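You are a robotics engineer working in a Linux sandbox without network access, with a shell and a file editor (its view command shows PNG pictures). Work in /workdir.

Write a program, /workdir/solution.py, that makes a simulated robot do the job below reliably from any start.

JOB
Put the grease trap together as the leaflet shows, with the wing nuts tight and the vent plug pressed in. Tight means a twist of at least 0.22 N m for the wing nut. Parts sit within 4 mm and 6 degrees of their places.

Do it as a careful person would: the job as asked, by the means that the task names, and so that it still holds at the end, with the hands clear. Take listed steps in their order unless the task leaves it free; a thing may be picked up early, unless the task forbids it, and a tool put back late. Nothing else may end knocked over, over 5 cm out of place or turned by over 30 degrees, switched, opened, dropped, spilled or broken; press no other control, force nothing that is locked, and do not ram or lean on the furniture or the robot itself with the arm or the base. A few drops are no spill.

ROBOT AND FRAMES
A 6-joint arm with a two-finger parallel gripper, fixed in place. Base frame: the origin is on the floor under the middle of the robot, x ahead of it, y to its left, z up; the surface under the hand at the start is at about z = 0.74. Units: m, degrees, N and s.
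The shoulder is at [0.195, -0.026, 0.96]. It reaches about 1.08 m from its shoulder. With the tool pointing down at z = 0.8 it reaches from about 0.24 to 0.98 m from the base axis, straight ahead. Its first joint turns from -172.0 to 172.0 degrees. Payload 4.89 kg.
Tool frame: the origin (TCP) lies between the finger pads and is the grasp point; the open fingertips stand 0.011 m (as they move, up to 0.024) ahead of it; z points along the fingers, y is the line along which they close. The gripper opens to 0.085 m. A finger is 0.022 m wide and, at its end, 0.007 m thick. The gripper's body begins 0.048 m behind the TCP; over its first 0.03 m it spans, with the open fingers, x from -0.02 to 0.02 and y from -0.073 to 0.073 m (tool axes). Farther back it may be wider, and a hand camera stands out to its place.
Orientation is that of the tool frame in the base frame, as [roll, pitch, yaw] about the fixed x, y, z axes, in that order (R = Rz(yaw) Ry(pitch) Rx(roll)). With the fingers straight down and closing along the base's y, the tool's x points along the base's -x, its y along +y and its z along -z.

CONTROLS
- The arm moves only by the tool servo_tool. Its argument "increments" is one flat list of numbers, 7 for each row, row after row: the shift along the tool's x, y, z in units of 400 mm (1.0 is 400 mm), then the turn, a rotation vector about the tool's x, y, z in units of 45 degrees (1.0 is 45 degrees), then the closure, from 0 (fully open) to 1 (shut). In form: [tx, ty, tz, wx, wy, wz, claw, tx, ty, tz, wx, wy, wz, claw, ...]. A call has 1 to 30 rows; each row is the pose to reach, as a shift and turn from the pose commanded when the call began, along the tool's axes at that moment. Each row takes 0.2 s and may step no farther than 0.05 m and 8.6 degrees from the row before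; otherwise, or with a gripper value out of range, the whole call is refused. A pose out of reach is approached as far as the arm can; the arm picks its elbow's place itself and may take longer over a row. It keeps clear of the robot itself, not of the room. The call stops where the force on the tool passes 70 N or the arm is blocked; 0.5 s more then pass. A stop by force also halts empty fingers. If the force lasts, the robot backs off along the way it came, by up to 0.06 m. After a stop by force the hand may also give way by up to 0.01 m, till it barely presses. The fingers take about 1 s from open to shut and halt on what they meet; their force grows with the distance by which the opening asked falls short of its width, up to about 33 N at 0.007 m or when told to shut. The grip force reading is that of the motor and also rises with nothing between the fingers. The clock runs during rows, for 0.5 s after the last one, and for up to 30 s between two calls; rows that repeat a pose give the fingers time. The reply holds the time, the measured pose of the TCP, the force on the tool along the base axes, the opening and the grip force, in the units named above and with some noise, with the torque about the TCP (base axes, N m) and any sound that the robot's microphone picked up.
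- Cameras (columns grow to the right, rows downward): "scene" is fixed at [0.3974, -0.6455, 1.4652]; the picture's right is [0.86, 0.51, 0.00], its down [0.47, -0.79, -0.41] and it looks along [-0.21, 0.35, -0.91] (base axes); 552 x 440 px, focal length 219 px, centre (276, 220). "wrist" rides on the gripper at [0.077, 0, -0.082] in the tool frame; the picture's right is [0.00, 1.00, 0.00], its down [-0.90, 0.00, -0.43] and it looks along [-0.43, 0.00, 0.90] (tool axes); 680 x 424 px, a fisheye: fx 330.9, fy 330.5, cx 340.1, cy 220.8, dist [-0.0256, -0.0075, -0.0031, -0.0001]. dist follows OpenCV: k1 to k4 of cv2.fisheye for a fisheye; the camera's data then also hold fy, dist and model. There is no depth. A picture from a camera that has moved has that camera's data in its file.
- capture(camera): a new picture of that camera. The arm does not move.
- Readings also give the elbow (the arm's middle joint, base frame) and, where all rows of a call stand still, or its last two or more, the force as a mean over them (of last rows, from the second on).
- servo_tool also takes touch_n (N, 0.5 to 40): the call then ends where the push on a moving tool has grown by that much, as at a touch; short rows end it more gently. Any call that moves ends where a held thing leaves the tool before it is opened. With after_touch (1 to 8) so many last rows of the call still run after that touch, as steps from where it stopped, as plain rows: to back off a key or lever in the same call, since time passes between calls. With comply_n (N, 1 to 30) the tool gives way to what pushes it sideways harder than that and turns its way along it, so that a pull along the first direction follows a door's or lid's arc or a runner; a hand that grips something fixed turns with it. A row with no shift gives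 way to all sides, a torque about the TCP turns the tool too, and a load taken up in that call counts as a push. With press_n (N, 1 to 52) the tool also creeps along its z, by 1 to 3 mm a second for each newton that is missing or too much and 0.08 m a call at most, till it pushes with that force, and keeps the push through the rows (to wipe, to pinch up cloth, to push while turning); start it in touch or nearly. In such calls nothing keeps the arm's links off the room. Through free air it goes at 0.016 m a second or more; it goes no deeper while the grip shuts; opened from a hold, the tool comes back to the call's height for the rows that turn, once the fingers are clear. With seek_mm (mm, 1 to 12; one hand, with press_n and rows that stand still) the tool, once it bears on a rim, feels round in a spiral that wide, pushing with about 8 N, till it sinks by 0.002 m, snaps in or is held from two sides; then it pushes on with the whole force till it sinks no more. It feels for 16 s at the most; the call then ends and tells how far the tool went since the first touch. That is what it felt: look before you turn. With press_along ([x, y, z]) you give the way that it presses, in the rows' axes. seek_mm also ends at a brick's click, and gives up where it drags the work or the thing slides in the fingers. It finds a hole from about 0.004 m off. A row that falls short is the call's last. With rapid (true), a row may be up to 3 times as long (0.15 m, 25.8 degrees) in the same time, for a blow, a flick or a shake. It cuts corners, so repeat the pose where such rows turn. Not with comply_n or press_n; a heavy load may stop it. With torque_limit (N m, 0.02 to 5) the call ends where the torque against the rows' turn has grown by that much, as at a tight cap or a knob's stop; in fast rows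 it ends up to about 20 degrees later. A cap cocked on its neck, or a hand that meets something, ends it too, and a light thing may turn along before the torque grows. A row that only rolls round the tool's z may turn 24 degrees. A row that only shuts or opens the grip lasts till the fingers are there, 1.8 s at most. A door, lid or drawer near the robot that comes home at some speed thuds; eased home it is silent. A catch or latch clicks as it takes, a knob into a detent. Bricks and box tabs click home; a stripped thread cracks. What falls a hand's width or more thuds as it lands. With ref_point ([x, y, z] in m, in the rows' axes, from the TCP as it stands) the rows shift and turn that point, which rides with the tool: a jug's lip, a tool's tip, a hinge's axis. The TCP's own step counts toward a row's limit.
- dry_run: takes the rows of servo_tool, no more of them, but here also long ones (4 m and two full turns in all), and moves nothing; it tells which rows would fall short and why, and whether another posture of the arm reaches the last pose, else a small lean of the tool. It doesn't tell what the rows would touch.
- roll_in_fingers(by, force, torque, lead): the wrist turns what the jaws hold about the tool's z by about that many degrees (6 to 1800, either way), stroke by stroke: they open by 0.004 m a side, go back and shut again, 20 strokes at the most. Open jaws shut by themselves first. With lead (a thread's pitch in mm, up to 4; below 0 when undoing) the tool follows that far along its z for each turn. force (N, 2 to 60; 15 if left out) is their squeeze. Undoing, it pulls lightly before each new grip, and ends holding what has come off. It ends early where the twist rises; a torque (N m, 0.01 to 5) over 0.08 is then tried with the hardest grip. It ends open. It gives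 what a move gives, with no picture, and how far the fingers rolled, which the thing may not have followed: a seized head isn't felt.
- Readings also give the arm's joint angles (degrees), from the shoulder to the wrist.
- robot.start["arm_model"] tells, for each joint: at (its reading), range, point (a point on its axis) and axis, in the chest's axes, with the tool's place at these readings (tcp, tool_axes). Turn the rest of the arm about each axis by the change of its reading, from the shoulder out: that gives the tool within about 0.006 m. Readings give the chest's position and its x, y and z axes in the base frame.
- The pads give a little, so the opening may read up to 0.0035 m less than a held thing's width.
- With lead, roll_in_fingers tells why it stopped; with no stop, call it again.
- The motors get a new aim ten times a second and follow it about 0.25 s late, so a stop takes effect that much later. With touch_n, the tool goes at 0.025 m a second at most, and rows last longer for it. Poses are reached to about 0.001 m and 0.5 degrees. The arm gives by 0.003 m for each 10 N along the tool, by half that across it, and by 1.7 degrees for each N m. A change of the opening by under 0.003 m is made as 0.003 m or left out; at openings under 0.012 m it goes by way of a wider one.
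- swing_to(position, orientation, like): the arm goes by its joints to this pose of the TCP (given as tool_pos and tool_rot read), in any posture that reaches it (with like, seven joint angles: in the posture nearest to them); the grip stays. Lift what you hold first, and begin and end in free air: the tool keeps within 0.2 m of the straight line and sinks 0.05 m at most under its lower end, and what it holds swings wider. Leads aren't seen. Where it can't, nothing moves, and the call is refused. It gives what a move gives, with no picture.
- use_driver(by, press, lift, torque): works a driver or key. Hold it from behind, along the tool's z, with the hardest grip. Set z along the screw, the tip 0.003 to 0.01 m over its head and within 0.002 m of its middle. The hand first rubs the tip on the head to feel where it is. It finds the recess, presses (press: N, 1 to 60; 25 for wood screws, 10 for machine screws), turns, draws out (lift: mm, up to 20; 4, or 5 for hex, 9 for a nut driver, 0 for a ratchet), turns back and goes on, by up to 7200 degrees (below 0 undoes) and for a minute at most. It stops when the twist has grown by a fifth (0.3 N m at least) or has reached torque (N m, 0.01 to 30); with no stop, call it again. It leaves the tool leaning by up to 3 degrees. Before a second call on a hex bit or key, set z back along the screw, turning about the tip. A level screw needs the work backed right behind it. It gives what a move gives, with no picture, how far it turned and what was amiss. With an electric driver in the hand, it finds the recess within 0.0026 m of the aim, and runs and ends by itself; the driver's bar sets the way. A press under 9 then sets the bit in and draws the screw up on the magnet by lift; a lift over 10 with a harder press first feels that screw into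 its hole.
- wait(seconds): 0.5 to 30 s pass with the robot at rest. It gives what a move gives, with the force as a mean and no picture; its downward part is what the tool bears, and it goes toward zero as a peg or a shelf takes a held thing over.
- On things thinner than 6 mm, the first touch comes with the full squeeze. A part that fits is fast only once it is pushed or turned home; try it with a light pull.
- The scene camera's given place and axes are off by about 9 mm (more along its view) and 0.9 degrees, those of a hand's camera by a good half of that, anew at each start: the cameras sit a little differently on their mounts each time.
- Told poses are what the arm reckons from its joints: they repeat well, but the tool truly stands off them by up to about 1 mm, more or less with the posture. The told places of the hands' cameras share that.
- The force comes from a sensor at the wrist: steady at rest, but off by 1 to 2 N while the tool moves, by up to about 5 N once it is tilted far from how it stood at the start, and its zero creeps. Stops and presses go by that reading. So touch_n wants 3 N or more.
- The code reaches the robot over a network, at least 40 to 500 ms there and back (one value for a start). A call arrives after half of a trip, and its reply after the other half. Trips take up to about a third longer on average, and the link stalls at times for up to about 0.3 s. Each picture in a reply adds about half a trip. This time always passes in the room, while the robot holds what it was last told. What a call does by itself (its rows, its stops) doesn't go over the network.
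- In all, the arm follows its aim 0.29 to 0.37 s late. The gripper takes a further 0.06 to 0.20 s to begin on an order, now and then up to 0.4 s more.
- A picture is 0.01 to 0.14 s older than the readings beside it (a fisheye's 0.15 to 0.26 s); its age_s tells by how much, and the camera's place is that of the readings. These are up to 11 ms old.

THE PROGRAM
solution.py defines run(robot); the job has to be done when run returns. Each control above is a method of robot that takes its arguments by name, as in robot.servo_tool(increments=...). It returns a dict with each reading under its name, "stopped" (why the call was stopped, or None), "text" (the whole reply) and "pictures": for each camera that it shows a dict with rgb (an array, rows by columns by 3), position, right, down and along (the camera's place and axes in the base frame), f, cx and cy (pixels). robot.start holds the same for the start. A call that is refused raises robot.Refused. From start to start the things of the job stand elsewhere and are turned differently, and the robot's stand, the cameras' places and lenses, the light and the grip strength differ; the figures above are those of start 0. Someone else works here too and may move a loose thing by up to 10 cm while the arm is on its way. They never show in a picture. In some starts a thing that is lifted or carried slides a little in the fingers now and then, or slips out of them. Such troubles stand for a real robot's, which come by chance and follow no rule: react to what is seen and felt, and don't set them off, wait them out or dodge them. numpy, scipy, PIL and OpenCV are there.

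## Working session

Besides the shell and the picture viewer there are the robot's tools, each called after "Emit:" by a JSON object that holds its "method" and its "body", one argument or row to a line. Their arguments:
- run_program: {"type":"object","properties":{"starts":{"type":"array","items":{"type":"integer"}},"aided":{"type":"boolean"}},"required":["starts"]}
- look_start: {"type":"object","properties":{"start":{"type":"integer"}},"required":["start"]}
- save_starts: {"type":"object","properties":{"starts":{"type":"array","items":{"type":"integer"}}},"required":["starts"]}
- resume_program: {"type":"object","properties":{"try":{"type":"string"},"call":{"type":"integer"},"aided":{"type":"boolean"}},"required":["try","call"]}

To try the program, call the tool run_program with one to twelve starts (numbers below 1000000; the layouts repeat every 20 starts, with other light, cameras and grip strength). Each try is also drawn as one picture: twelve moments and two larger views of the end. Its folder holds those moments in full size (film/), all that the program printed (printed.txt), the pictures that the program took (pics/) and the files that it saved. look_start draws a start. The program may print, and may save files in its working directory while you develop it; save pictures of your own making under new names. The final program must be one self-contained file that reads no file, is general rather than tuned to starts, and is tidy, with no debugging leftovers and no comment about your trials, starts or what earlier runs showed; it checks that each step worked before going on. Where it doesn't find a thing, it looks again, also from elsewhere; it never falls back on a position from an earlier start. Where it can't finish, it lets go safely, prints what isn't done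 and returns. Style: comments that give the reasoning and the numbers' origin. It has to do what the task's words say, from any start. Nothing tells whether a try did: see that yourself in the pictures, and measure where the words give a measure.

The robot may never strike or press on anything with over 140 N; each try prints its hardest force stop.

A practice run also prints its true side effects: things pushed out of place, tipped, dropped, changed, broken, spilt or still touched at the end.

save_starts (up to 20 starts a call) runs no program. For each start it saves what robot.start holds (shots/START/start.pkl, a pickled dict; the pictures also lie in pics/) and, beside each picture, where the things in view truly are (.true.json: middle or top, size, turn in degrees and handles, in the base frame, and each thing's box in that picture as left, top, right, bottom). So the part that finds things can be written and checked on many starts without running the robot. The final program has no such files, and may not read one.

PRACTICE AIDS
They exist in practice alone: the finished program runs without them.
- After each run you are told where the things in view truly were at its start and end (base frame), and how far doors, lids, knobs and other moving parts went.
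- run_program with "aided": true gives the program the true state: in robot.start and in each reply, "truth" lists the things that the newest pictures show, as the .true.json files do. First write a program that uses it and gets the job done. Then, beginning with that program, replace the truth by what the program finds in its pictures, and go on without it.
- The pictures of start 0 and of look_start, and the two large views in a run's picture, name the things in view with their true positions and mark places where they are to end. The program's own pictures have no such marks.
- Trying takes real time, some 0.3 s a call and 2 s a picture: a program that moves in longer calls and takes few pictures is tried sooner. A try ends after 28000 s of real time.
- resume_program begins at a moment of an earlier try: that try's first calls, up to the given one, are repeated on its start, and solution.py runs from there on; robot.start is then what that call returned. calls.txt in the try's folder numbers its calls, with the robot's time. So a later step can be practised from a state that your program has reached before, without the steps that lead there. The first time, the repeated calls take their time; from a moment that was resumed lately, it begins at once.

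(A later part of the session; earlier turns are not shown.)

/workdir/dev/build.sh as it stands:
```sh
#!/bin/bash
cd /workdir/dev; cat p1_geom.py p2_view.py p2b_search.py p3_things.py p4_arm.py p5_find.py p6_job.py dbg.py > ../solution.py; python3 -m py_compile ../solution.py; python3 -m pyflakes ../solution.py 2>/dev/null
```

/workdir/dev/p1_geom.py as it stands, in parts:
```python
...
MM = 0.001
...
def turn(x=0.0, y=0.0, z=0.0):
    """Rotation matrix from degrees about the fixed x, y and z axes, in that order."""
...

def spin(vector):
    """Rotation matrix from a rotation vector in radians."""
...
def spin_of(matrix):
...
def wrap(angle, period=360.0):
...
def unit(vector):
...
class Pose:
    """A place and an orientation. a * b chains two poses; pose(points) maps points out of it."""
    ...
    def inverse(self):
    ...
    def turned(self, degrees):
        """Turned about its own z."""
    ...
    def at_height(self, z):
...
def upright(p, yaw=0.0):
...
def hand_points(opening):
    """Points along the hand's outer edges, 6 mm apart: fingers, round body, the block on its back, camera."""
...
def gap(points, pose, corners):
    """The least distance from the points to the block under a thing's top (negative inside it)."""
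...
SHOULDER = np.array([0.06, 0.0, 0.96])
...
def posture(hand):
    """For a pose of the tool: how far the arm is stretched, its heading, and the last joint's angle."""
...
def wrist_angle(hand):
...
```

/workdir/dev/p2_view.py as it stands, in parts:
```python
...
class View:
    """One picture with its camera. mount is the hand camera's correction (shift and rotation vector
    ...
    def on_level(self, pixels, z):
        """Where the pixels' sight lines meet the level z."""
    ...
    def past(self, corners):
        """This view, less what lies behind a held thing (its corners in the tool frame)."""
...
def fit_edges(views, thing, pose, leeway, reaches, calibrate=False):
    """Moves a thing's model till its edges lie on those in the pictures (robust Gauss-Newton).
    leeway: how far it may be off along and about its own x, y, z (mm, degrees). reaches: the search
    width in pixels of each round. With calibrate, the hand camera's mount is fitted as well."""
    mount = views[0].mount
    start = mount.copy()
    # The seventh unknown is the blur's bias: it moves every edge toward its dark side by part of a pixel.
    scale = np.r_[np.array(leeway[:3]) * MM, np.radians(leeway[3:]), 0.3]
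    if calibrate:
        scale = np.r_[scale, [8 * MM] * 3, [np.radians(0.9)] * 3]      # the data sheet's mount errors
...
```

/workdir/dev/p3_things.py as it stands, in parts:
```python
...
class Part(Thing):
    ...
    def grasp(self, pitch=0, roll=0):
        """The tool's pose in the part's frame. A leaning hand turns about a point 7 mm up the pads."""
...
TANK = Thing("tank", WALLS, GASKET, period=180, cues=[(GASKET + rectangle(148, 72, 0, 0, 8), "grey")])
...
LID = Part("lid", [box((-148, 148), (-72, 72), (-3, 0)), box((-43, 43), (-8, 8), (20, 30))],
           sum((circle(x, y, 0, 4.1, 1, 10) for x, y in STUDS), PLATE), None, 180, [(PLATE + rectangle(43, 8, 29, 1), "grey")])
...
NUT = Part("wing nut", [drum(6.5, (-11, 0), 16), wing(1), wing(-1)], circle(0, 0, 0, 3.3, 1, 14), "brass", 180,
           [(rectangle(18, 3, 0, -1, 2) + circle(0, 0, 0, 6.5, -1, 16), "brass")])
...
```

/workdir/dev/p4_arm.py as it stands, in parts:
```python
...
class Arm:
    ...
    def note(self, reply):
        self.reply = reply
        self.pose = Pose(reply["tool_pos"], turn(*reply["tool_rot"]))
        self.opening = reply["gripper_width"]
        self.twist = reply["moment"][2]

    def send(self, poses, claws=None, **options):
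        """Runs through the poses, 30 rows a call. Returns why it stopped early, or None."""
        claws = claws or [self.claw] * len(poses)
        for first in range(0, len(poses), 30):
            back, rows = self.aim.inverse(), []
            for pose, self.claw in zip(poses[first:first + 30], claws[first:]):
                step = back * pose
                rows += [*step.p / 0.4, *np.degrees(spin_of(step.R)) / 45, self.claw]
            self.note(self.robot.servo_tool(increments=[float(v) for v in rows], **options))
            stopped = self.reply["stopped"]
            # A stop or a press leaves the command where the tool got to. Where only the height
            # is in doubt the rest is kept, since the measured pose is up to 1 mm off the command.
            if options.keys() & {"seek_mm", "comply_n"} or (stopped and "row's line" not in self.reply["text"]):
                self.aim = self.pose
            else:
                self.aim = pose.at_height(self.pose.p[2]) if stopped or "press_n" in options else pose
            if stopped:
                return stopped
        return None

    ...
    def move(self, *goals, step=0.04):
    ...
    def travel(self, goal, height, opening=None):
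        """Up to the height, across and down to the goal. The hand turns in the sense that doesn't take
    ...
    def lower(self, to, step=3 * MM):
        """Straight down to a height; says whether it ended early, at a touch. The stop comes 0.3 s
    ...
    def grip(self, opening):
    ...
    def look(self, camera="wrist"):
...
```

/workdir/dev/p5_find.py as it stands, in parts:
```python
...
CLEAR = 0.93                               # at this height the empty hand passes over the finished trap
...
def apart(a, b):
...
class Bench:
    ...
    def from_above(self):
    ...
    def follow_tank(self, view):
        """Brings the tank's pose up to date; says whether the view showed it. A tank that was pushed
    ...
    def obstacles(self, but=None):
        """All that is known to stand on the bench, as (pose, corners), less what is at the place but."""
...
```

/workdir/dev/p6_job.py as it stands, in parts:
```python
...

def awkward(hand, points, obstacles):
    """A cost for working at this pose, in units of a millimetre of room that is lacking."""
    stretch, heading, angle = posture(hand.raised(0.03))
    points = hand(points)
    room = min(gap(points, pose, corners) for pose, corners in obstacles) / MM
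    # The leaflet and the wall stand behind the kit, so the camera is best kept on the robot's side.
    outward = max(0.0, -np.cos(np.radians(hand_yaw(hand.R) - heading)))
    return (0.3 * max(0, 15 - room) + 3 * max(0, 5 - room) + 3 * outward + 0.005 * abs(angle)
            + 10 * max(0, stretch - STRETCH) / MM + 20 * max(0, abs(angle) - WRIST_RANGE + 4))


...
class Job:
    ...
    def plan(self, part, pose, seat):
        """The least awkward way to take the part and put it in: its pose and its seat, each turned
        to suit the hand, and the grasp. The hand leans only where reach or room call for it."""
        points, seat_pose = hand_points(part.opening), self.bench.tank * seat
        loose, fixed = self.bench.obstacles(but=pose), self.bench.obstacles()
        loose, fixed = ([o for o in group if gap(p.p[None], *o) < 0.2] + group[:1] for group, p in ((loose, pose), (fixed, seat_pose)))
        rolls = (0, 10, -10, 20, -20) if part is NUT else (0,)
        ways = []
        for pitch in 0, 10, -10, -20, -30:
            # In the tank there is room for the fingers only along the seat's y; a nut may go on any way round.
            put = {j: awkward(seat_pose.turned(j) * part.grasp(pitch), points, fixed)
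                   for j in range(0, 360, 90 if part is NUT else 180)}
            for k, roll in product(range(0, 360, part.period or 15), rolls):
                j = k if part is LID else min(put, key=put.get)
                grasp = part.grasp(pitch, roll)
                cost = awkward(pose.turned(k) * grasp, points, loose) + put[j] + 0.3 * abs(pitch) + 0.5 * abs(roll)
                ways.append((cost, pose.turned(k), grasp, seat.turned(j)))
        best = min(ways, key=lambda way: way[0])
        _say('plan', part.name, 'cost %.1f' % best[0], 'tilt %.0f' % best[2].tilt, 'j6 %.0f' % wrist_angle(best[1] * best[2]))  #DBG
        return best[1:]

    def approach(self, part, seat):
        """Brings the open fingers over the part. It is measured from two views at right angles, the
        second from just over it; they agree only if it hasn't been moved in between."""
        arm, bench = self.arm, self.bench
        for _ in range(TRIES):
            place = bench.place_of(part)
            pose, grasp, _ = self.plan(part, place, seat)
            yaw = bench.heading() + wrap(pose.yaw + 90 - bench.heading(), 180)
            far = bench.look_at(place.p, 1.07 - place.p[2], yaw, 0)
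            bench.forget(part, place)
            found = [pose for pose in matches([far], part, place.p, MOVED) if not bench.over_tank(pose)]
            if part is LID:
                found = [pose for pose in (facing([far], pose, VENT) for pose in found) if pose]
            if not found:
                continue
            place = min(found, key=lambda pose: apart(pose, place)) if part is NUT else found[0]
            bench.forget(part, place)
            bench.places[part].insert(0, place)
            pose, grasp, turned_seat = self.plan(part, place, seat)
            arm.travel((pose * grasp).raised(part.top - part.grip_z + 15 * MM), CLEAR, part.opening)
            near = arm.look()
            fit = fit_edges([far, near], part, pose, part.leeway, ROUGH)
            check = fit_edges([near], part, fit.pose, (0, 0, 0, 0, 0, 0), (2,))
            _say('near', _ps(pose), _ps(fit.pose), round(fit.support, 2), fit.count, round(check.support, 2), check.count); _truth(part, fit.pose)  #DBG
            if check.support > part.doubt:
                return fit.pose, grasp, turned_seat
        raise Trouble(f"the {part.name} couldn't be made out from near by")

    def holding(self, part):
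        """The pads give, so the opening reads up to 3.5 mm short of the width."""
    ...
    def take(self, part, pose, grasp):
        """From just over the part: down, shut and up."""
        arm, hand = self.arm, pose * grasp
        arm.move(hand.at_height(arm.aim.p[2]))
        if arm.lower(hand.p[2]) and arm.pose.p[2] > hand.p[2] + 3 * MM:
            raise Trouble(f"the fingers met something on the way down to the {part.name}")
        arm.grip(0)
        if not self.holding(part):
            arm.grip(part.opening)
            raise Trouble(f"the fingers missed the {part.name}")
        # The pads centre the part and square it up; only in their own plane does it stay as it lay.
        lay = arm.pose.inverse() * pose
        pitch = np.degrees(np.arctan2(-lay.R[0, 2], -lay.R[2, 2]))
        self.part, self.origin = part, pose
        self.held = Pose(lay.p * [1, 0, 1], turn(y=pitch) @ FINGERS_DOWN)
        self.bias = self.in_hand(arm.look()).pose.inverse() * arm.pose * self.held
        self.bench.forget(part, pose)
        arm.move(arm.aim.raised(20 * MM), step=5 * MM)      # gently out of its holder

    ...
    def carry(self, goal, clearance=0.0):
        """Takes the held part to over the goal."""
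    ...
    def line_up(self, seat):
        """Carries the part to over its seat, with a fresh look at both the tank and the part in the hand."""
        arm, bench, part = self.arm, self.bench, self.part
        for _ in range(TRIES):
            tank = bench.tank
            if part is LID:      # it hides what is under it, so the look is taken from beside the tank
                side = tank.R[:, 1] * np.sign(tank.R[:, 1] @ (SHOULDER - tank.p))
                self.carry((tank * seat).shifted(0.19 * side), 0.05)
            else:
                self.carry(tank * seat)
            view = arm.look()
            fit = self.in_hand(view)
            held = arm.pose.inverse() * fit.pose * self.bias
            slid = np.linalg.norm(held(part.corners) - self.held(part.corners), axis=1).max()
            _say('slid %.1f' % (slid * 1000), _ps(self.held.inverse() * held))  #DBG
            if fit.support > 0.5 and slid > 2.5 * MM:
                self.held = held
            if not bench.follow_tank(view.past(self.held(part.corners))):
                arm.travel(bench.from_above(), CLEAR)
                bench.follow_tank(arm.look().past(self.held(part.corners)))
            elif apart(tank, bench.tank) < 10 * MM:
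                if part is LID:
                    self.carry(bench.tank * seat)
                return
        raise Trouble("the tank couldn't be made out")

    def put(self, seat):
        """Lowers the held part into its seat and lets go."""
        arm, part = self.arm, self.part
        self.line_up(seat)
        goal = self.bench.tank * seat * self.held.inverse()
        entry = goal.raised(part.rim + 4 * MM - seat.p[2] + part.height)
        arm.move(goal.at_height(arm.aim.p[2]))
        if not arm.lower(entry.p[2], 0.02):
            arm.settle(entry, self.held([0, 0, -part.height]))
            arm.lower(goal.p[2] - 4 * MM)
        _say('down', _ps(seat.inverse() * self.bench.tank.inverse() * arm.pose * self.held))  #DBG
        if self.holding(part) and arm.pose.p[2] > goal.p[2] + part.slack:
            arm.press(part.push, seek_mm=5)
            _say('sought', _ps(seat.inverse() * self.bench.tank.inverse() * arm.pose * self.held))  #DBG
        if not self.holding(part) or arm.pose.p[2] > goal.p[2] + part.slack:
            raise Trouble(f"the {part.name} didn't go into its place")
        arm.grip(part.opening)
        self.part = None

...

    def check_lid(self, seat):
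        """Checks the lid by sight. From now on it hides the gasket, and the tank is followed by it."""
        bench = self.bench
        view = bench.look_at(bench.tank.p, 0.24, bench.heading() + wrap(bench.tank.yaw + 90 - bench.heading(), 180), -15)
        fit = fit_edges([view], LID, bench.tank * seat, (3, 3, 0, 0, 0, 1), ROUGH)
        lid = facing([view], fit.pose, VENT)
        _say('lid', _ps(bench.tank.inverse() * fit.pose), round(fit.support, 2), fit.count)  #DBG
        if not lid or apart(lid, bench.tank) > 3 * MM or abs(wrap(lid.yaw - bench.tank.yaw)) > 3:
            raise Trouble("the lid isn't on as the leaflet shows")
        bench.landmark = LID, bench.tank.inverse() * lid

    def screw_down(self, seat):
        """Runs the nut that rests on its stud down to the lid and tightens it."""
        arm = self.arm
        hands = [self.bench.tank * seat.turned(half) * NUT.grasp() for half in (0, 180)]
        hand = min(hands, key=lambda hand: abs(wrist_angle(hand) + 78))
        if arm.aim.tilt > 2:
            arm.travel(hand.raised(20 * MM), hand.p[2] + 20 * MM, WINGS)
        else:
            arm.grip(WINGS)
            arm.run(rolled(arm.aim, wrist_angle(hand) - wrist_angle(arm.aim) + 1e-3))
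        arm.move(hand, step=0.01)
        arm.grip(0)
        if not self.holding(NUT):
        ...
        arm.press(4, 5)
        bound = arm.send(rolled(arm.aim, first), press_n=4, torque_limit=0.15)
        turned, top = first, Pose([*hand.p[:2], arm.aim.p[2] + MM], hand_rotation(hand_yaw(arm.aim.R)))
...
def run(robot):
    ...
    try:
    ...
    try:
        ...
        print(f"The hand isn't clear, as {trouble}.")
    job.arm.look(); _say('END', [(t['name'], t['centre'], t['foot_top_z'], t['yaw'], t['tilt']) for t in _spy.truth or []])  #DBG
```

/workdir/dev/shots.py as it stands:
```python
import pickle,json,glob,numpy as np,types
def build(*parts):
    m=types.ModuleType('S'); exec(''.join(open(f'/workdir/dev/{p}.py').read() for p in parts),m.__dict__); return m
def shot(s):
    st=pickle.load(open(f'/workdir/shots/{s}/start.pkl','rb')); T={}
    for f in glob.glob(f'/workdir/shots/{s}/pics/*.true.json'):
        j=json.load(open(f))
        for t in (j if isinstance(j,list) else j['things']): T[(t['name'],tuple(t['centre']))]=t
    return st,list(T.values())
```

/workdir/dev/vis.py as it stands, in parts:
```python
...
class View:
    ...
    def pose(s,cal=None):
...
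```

```bash
cd /workdir/dev; python3 - <<'E'
s=open('p6_job.py').read()
s=s.replace('''def awkward(hand, points, obstacles):
    """A cost for working at this pose, in units of a millimetre of room that is lacking."""''','''def awkward(hand, points, obstacles, wrist=0):
    """A cost for working at this pose: for lack of room or reach, and for the last joint's way from wrist."""''')
s=s.replace("3 * outward + 0.005 * abs(angle)","3 * outward + 0.02 * abs(angle - wrist)")
s=s.replace('''            # In the tank there is room for the fingers only along the seat's y; a nut may go on any way round.
            put = {j: awkward(seat_pose.turned(j) * part.grasp(pitch), points, fixed)
                   for j in range(0, 360, 90 if part is NUT else 180)}''','''            # In the tank there is room for the fingers only along the seat's y. A nut may go on
            # any way round, best with the wrist wound back for a long first turn.
            step, wrist = (30, -150) if part is NUT else (180, 0)
            put = {j: awkward(seat_pose.turned(j) * part.grasp(pitch), points, fixed, wrist) for j in range(0, 360, step)}''')
a=s.index("        hands = [self.bench.tank * seat.turned(half)"); b=s.index("        arm.grip(0)\n        if not self.holding(NUT)")
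s=s[:a]+'''        hand = self.bench.tank * seat * NUT.grasp()
        arm.move(hand, step=5 * MM)      # a new grip, upright and on the stud's axis
'''+s[b:]
s=s.replace('''                arm.travel(bench.from_above(), CLEAR)
                bench.follow_tank(arm.look().past(self.held(part.corners)))
            elif apart(tank, bench.tank) < 10 * MM:
                if part is LID:
                    self.carry(bench.tank * seat)
                return
''','''                arm.travel(bench.from_above(), CLEAR)
                if not bench.follow_tank(arm.look().past(self.held(part.corners))):
                    continue
            if apart(tank, bench.tank) < 10 * MM:
                return self.carry(bench.tank * seat)
''')
s=s.replace("        arm.move(goal.at_height(arm.aim.p[2]))\n        if not arm.lower(entry","        if not arm.lower(entry")
open('p6_job.py','w').write(s)
E
cat > mock.py <<'E'
import sys,inspect,time,types
from shots import *
S=build('p1_geom','p2_view','p2b_search','p3_things','p4_arm','p5_find','p6_job')
LOG=[]
S._say=lambda *a:LOG.append(' '.join(map(str,a))); S._ps=lambda P:''; S._truth=lambda *a:None
S._spy=types.SimpleNamespace(truth=None)
class Refused(Exception): pass
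def frames():
    f=inspect.currentframe(); out={}
    while f: out.setdefault(f.f_code.co_name,f.f_locals); f=f.f_back
    return out
class Fake:
    Refused=Refused
    def __init__(s,st):
        s.start=st; s.pose=S.Pose(st['tool_pos'],S.turn(*st['tool_rot'])); s.w=0.085; s.m=0; s.t=0; s.calls=0; s.pics=0; s.worst={}; s.tw=0; s.j=S.wrist_angle(s.pose); s.notes=[]
    def reply(s,stopped=None):
        return dict(tool_pos=list(s.pose.p),tool_rot=list(S.Rotation.from_matrix(s.pose.R).as_euler('xyz',degrees=True)),gripper_width=s.w,moment=[0,0,s.m],stopped=stopped,text="row's line" if stopped=='touch' else '')
    def capture(s,camera): s.pics+=1; s.t+=1; return {'pictures':s.start['pictures']}
    def servo_tool(s,increments,**o):
        rows=np.reshape(increments,(-1,7)); assert 1<=len(rows)<=30; s.calls+=1; s.t+=0.9
        F=frames(); base=s.pose; job=F['run_job']['job'] if 0 else JOB[0]
        for r in rows:
            assert 0<=r[6]<=1
            P=base*S.Pose(r[:3]*0.4,S.spin(np.radians(r[3:6]*45)))
            d=s.pose.inverse()*P; rv=np.degrees(S.spin_of(d.R))
            roll=np.linalg.norm(rv[:2])<1e-3
            if np.linalg.norm(d.p)>0.05 or np.linalg.norm(rv)>(24.001 if roll else 8.6): raise RuntimeError(f'row {d.p} {rv}')
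            s.t+=max(0.2,np.linalg.norm(d.p)/0.025 if 'touch_n' in o else 0)
            st,hd,j=S.posture(P)
            if abs(j)>172 or abs(j-s.j)>40: s.notes.append('j6 %.0f->%.0f %s'%(s.j,j,list(F)[3:8]))
            if st>S.STRETCH+0.003: s.notes.append('stretch %.3f %s'%(st,list(F)[3:8]))
            s.j=j
            w=0.085*(1-r[6])
            part=F['take']['part'] if 'take' in F else S.NUT if 'screw_down' in F else job.part
            s.w=max(w,part.width) if part else w
            if 'tighten' in F: s.m=(s.m-0.015*rv[2]) if r[6]==1 else 0
            s.pose=P
            if job.bench.tank is not None and job.bench.places:
                but=F['take']['pose'] if 'take' in F else job.origin if 'take' not in F and job.part is None and 0 else None
                pts=P(S.hand_points(s.w))
                ob=job.bench.obstacles(but)
                k=[n for n in ('approach','take','line_up','put','feel','screw_down','check_lid') if n in F][:1]
                g=min(S.gap(pts,p,c) for p,c in ob)
                name=F['install']['part'].name if 'install' in F else ''
                s.worst[(name,*k)]=min(s.worst.get((name,*k),1),g)
            if 'touch_n' in o:
                lim=F['put']['goal'].p[2] if 'put' in F else F['feel']['top'].p[2] if 'feel' in F else -1
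                if P.p[2]<lim: s.pose=P.at_height(lim); return s.reply('touch')
            if 'torque_limit' in o and 'screw_down' in F and F['screw_down'].get('turned',0)>2200 and r[6]==1 and rv[2]>1 and j>30: return s.reply('torque')
        return s.reply()
class F_:
    def __init__(s,p): s.pose=p; s.support=1.0; s.count=200
S.fit_edges=lambda views,thing,pose,*a,**k:F_(pose)
S.facing=lambda v,p,m:p
JOB=[None]; _J=S.Job
def J(r): JOB[0]=_J(r); return JOB[0]
S.Job=J
for n in range(int(sys.argv[1]),int(sys.argv[2])):
    st,T=shot(n); LOG.clear()
    def cands(views,thing,middle,span,most):
        out=[]
        if thing is S.LID and JOB[0].bench.landmark[0] is S.LID: return []
        for t in T:
            if thing.name in t['name'] and np.linalg.norm(t['centre'][:2]-middle[:2])<span:
                z=S.TANK_TOP if thing is S.TANK else t['foot_top_z'][0]+thing.height
                P=S.upright([*t['centre'][:2],z],t['yaw']+(90 if 'baffle' in thing.name else 0))
                if not any(S.apart(P,u)<1e-3 for u in used): out.append(P)
            if JOB[0].origin is not None: used.append(JOB[0].origin)
        return out
    used=[]; S.candidates=cands
    R=Fake(st); t=time.time(); S.run(R)
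    print(n,'t %.0f calls %d pics %d cpu %.0f'%(R.t,R.calls,R.pics,time.time()-t),[ (k,round(v*1000)) for k,v in R.worst.items() if v<0.004], sorted(set(R.notes))[:4])
    pl=[l[5:] for l in LOG if l.startswith('plan')][1::2]
    print('   ',[p for p in pl if 'tilt 0' not in p or float(p.split('cost ')[1].split()[0])>14],[l for l in LOG if 'TROUBLE' in l])
E
(python3 mock.py 0 10 > m0.txt 2>&1 &  python3 mock.py 10 20 > m1.txt 2>&1; wait); cat m0.txt m1.txt | cut -c1-520
```

```text
The grease trap is put together.
0 t 900 calls 279 pics 61 cpu 31 [(('strainer basket', 'put'), -1), (('skimming cup', 'put'), 0), (('inlet pipe', 'put'), 1), (('wing nut', 'put'), 3), (('wing nut', 'screw_down'), 3)] []
    ['blue baffle cost 7.6 tilt 10 j6 55', 'outlet pipe cost 7.4 tilt 10 j6 -2', 'inlet pipe cost 26.7 tilt 20 j6 134', 'wing nut cost 14.2 tilt 20 j6 60'] []
The grease trap is put together.
1 t 897 calls 280 pics 61 cpu 29 [(('strainer basket', 'put'), -1), (('skimming cup', 'put'), 0), (('wing nut', 'approach'), -9), (('wing nut', 'take'), -9), (('wing nut', 'line_up'), -3), (('wing nut', 'put'), 2), (('wing nut', 'screw_down'), 3)] []
    ['inlet pipe cost 6.8 tilt 10 j6 5', 'wing nut cost 76.9 tilt 36 j6 141'] []
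The grease trap is put together.
2 t 882 calls 278 pics 61 cpu 30 [(('strainer basket', 'put'), -1), (('skimming cup', 'put'), 0), (('inlet pipe', 'put'), 3), (('wing nut', 'put'), 3), (('wing nut', 'screw_down'), 3)] []
    ['inlet pipe cost 6.8 tilt 10 j6 -6', 'wing nut cost 9.4 tilt 10 j6 -33'] []
Stopped, as no wing nut was found. Not done: wing nut, wing nut, vent plug.
3 t 897 calls 250 pics 99 cpu 24 [(('strainer basket', 'put'), -1), (('skimming cup', 'put'), 0), (('wing nut', 'put'), 3), (('wing nut', 'screw_down'), 3)] []
    [] ['TROUBLE no wing nut was found', 'TROUBLE no wing nut was found', 'TROUBLE no wing nut was found', 'TROUBLE no wing nut was found', 'TROUBLE no wing nut was found']
The grease trap is put together.
4 t 885 calls 279 pics 61 cpu 28 [(('strainer basket', 'put'), -1), (('skimming cup', 'put'), 0), (('inlet pipe', 'put'), 3), (('wing nut', 'put'), 3), (('wing nut', 'screw_down'), 3)] []
    ['inlet pipe cost 7.2 tilt 10 j6 3'] []
Stopped, as no wing nut was found. Not done: wing nut, wing nut, wing nut, vent plug.
5 t 769 calls 215 pics 95 cpu 20 [(('strainer basket', 'put'), -1), (('skimming cup', 'put'), 0), (('wing nut', 'put'), 3), (('wing nut', 'screw_down'), 3)] []
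    [] ['TROUBLE no wing nut was found', 'TROUBLE no wing nut was found', 'TROUBLE no wing nut was found', 'TROUBLE no wing nut was found', 'TROUBLE no wing nut was found']
The grease trap is put together.
6 t 885 calls 279 pics 61 cpu 27 [(('strainer basket', 'put'), -1), (('skimming cup', 'put'), 0), (('wing nut', 'put'), 3), (('wing nut', 'screw_down'), 3)] []
    [] []
Stopped, as no vent plug was found. Not done: vent plug.
7 t 1121 calls 319 pics 107 cpu 33 [(('strainer basket', 'put'), -1), (('skimming cup', 'put'), 0), (('inlet pipe', 'put'), 2), (('wing nut', 'put'), 3), (('wing nut', 'screw_down'), 3)] []
    ['inlet pipe cost 18.0 tilt 10 j6 -13'] ['TROUBLE no vent plug was found', 'TROUBLE no vent plug was found', 'TROUBLE no vent plug was found', 'TROUBLE no vent plug was found', 'TROUBLE no vent plug was found']
The grease trap is put together.
8 t 901 calls 280 pics 61 cpu 25 [(('strainer basket', 'put'), -1), (('skimming cup', 'put'), 0), (('wing nut', 'put'), 3), (('wing nut', 'screw_down'), 3)] []
    [] []
The grease trap is put together.
9 t 894 calls 281 pics 61 cpu 28 [(('strainer basket', 'put'), -1), (('skimming cup', 'put'), 0), (('wing nut', 'put'), 3), (('wing nut', 'screw_down'), 3)] []
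    ['lid cost 7.6 tilt 10 j6 -120'] []
The grease trap is put together.
10 t 880 calls 278 pics 61 cpu 29 [(('strainer basket', 'put'), -1), (('skimming cup', 'put'), 0), (('wing nut', 'put'), 3), (('wing nut', 'screw_down'), 3)] []
    [] []
The grease trap is put together.
11 t 891 calls 280 pics 61 cpu 29 [(('strainer basket', 'put'), -1), (('skimming cup', 'put'), 0), (('wing nut', 'put'), 3), (('wing nut', 'screw_down'), 3)] []
    [] []
The grease trap is put together.
12 t 883 calls 280 pics 61 cpu 29 [(('strainer basket', 'put'), -1), (('skimming cup', 'put'), 0), (('wing nut', 'put'), 3), (('wing nut', 'screw_down'), 3)] []
    [] []
Stopped, as no vent plug was found. Not done: vent plug.
13 t 1116 calls 320 pics 107 cpu 32 [(('strainer basket', 'put'), -1), (('skimming cup', 'put'), 0), (('wing nut', 'put'), 3), (('wing nut', 'screw_down'), 3)] []
    ['wing nut cost 8.9 tilt 10 j6 88'] ['TROUBLE no vent plug was found', 'TROUBLE no vent plug was found', 'TROUBLE no vent plug was found', 'TROUBLE no vent plug was found', 'TROUBLE no vent plug was found']
Stopped, as no wing nut was found. Not done: wing nut, wing nut, wing nut, vent plug.
14 t 778 calls 214 pics 95 cpu 21 [(('strainer basket', 'put'), -1), (('skimming cup', 'put'), 0), (('inlet pipe', 'put'), 3), (('wing nut', 'put'), 3), (('wing nut', 'screw_down'), 3)] []
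    ['inlet pipe cost 6.7 tilt 10 j6 7'] ['TROUBLE no wing nut was found', 'TROUBLE no wing nut was found', 'TROUBLE no wing nut was found', 'TROUBLE no wing nut was found', 'TROUBLE no wing nut was found']
The grease trap is put together.
15 t 896 calls 280 pics 61 cpu 29 [(('strainer basket', 'put'), -1), (('skimming cup', 'put'), 0), (('wing nut', 'put'), 3), (('wing nut', 'screw_down'), 3)] []
    ['wing nut cost 19.4 tilt 22 j6 30'] []
The grease trap is put together.
16 t 902 calls 280 pics 61 cpu 29 [(('strainer basket', 'put'), -1), (('skimming cup', 'put'), 0), (('inlet pipe', 'put'), 2), (('wing nut', 'put'), 3), (('wing nut', 'screw_down'), 3)] []
    ['blue baffle cost 7.4 tilt 10 j6 61', 'inlet pipe cost 16.3 tilt 10 j6 -8'] []
The grease trap is put together.
17 t 892 calls 280 pics 61 cpu 28 [(('strainer basket', 'put'), -1), (('skimming cup', 'put'), 0), (('wing nut', 'put'), 3), (('wing nut', 'screw_down'), 3)] []
    ['vent plug cost 3.7 tilt 10 j6 -3'] []
The grease trap is put together.
18 t 888 calls 279 pics 61 cpu 25 [(('strainer basket', 'put'), -1), (('skimming cup', 'put'), 0), (('wing nut', 'put'), 3), (('wing nut', 'screw_down'), 3)] []
    [] []
The grease trap is put together.
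19 t 905 calls 283 pics 61 cpu 29 [(('strainer basket', 'put'), -1), (('skimming cup', 'put'), 0), (('wing nut', 'put'), 3), (('wing nut', 'screw_down'), 3)] []
    [] []
```

```bash
cd /workdir/dev; python3 - <<'E'
from shots import *
S=build('p1_geom','p2_view','p2b_search','p3_things')
for n in range(20):
    st,T=shot(n); tk=[t for t in T if 'tank' in t['name']][0]; P=S.upright([*tk['centre'][:2],S.TANK_TOP],tk['yaw'])
    for t in T:
        if 'nut' in t['name'] and t['foot_top_z'][0]<0.742:
            q=P.inverse()(t['centre'])*1000; print(n,q[:2].round(0),'yaw',S.wrap(t['yaw']-tk['yaw'],180),'gap',round(S.gap(np.array([t['centre']]),P,S.TANK.corners)*1000), 'r %.2f'%np.linalg.norm(t['centre'][:2]-S.SHOULDER[:2]))
E
python3 - <<'E'
import cv2
a=cv2.imread('/workdir/shots/1/pics/000_scene.png'); cv2.imwrite('/workdir/v/a.png',cv2.resize(a,None,fx=2,fy=2,interpolation=cv2.INTER_CUBIC))
E
```

```text
0 [-114. -129.] yaw 2.0 gap 57 r 0.54
1 [148. -98.] yaw 10.0 gap 26 r 0.54
2 [-96. 140.] yaw 32.0 gap 68 r 0.59
5 [ 107. -152.] yaw 71.0 gap 80 r 0.50
6 [-234.   65.] yaw -4.0 gap 82 r 0.42
7 [-269.  115.] yaw 55.0 gap 124 r 0.41
8 [-270.  121.] yaw 75.0 gap 128 r 0.47
9 [  77. -237.] yaw -71.0 gap 165 r 0.54
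11 [-208.  161.] yaw 15.0 gap 105 r 0.41
12 [  55. -156.] yaw 77.0 gap 84 r 0.56
13 [-171.  123.] yaw -71.0 gap 54 r 0.58
14 [-299.   42.] yaw -67.0 gap 147 r 0.48
15 [-30. 120.] yaw -19.0 gap 48 r 0.48
16 [-127. -196.] yaw 36.0 gap 124 r 0.49
17 [-58. 274.] yaw 0.0 gap 202 r 0.62
18 [ 168. -210.] yaw -19.0 gap 139 r 0.41
19 [229.  -8.] yaw 14.0 gap 77 r 0.45
```

View /workdir/v/a.png

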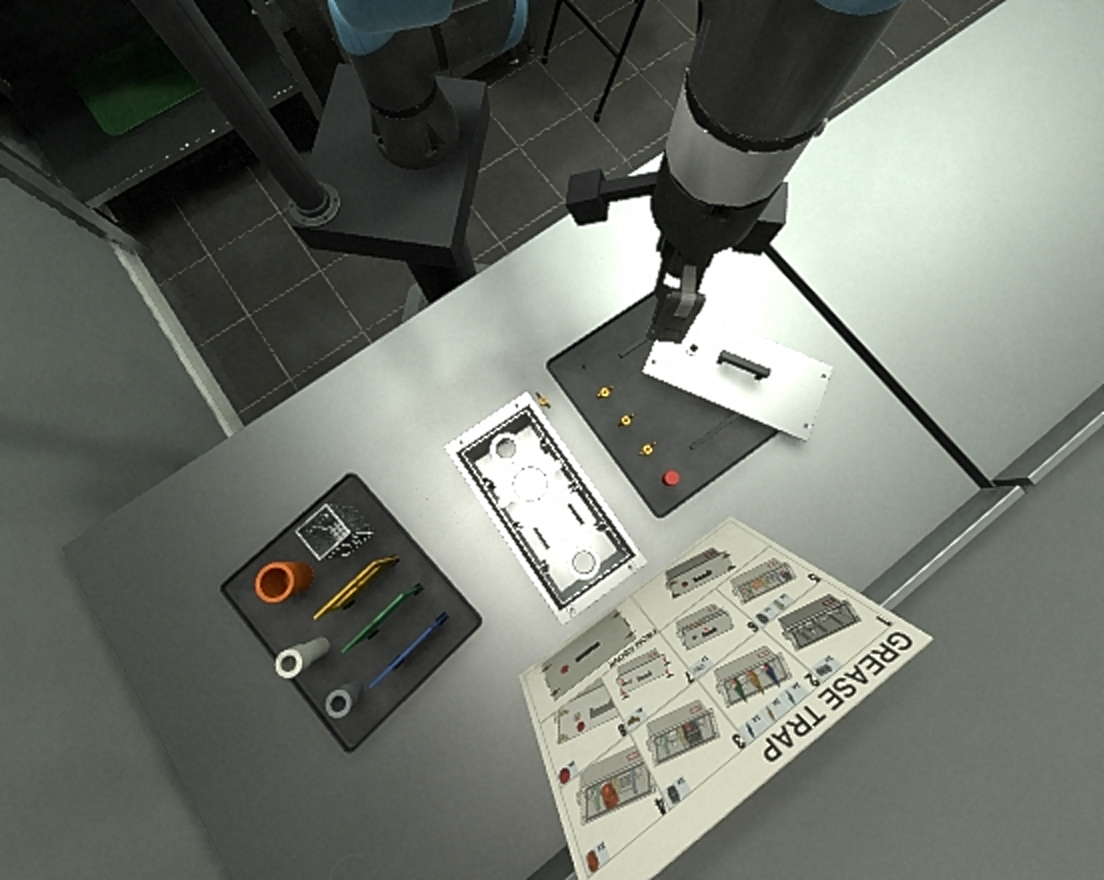

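```bash
cd /workdir/dev; python3 - <<'E'
from shots import *
S=build('p1_geom','p2_view','p2b_search','p3_things')
st,T=shot(1); v=S.View(st['pictures']['scene'])
tk=[t for t in T if 'tank' in t['name']][0]; P=S.upright([*tk['centre'][:2],S.TANK_TOP],tk['yaw'])
b=v.on_level(np.array([[520,672],[728,518]])/2,0.745); t=v.on_level(np.array([[932,638]])/2,1.005)
u=S.unit(b[1]-b[0]); n=np.cross(u,S.UP); n*=np.sign(n@(b[0]-S.SHOULDER))
print('base len',np.linalg.norm(b[1]-b[0]),'top back',(t[0]-b[1])@n,'along',(t[0]-b[1])@u)
for x,y in S.STUDS: print((b[0]-P(np.array([x,y,0])*1e-3))@n)
for t in T: print(t['name'],round((b[0]-t['centre'])@n,3),round((t['centre']-b[0])@u,3))
E
./build.sh
```

```text
base len 0.40980445699848433 top back 0.14981994803506385 along 0.004694855069380299
0.320422913700888
0.04345827019801927
0.3194439183035454
0.044437265595361944
grease trap tank 0.182 0.175
blue baffle 0.125 -0.1
yellow baffle 0.243 -0.118
green baffle 0.183 -0.109
strainer basket 0.331 -0.106
skimming cup 0.315 -0.21
inlet pipe 0.121 -0.221
outlet pipe 0.205 -0.234
trap lid 0.182 0.581
wing nut 0.329 0.275
wing nut 0.28 0.368
wing nut 0.22 0.369
wing nut 0.16 0.368
vent plug 0.1 0.368
grease trap parts tray 0.22 0.448
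```

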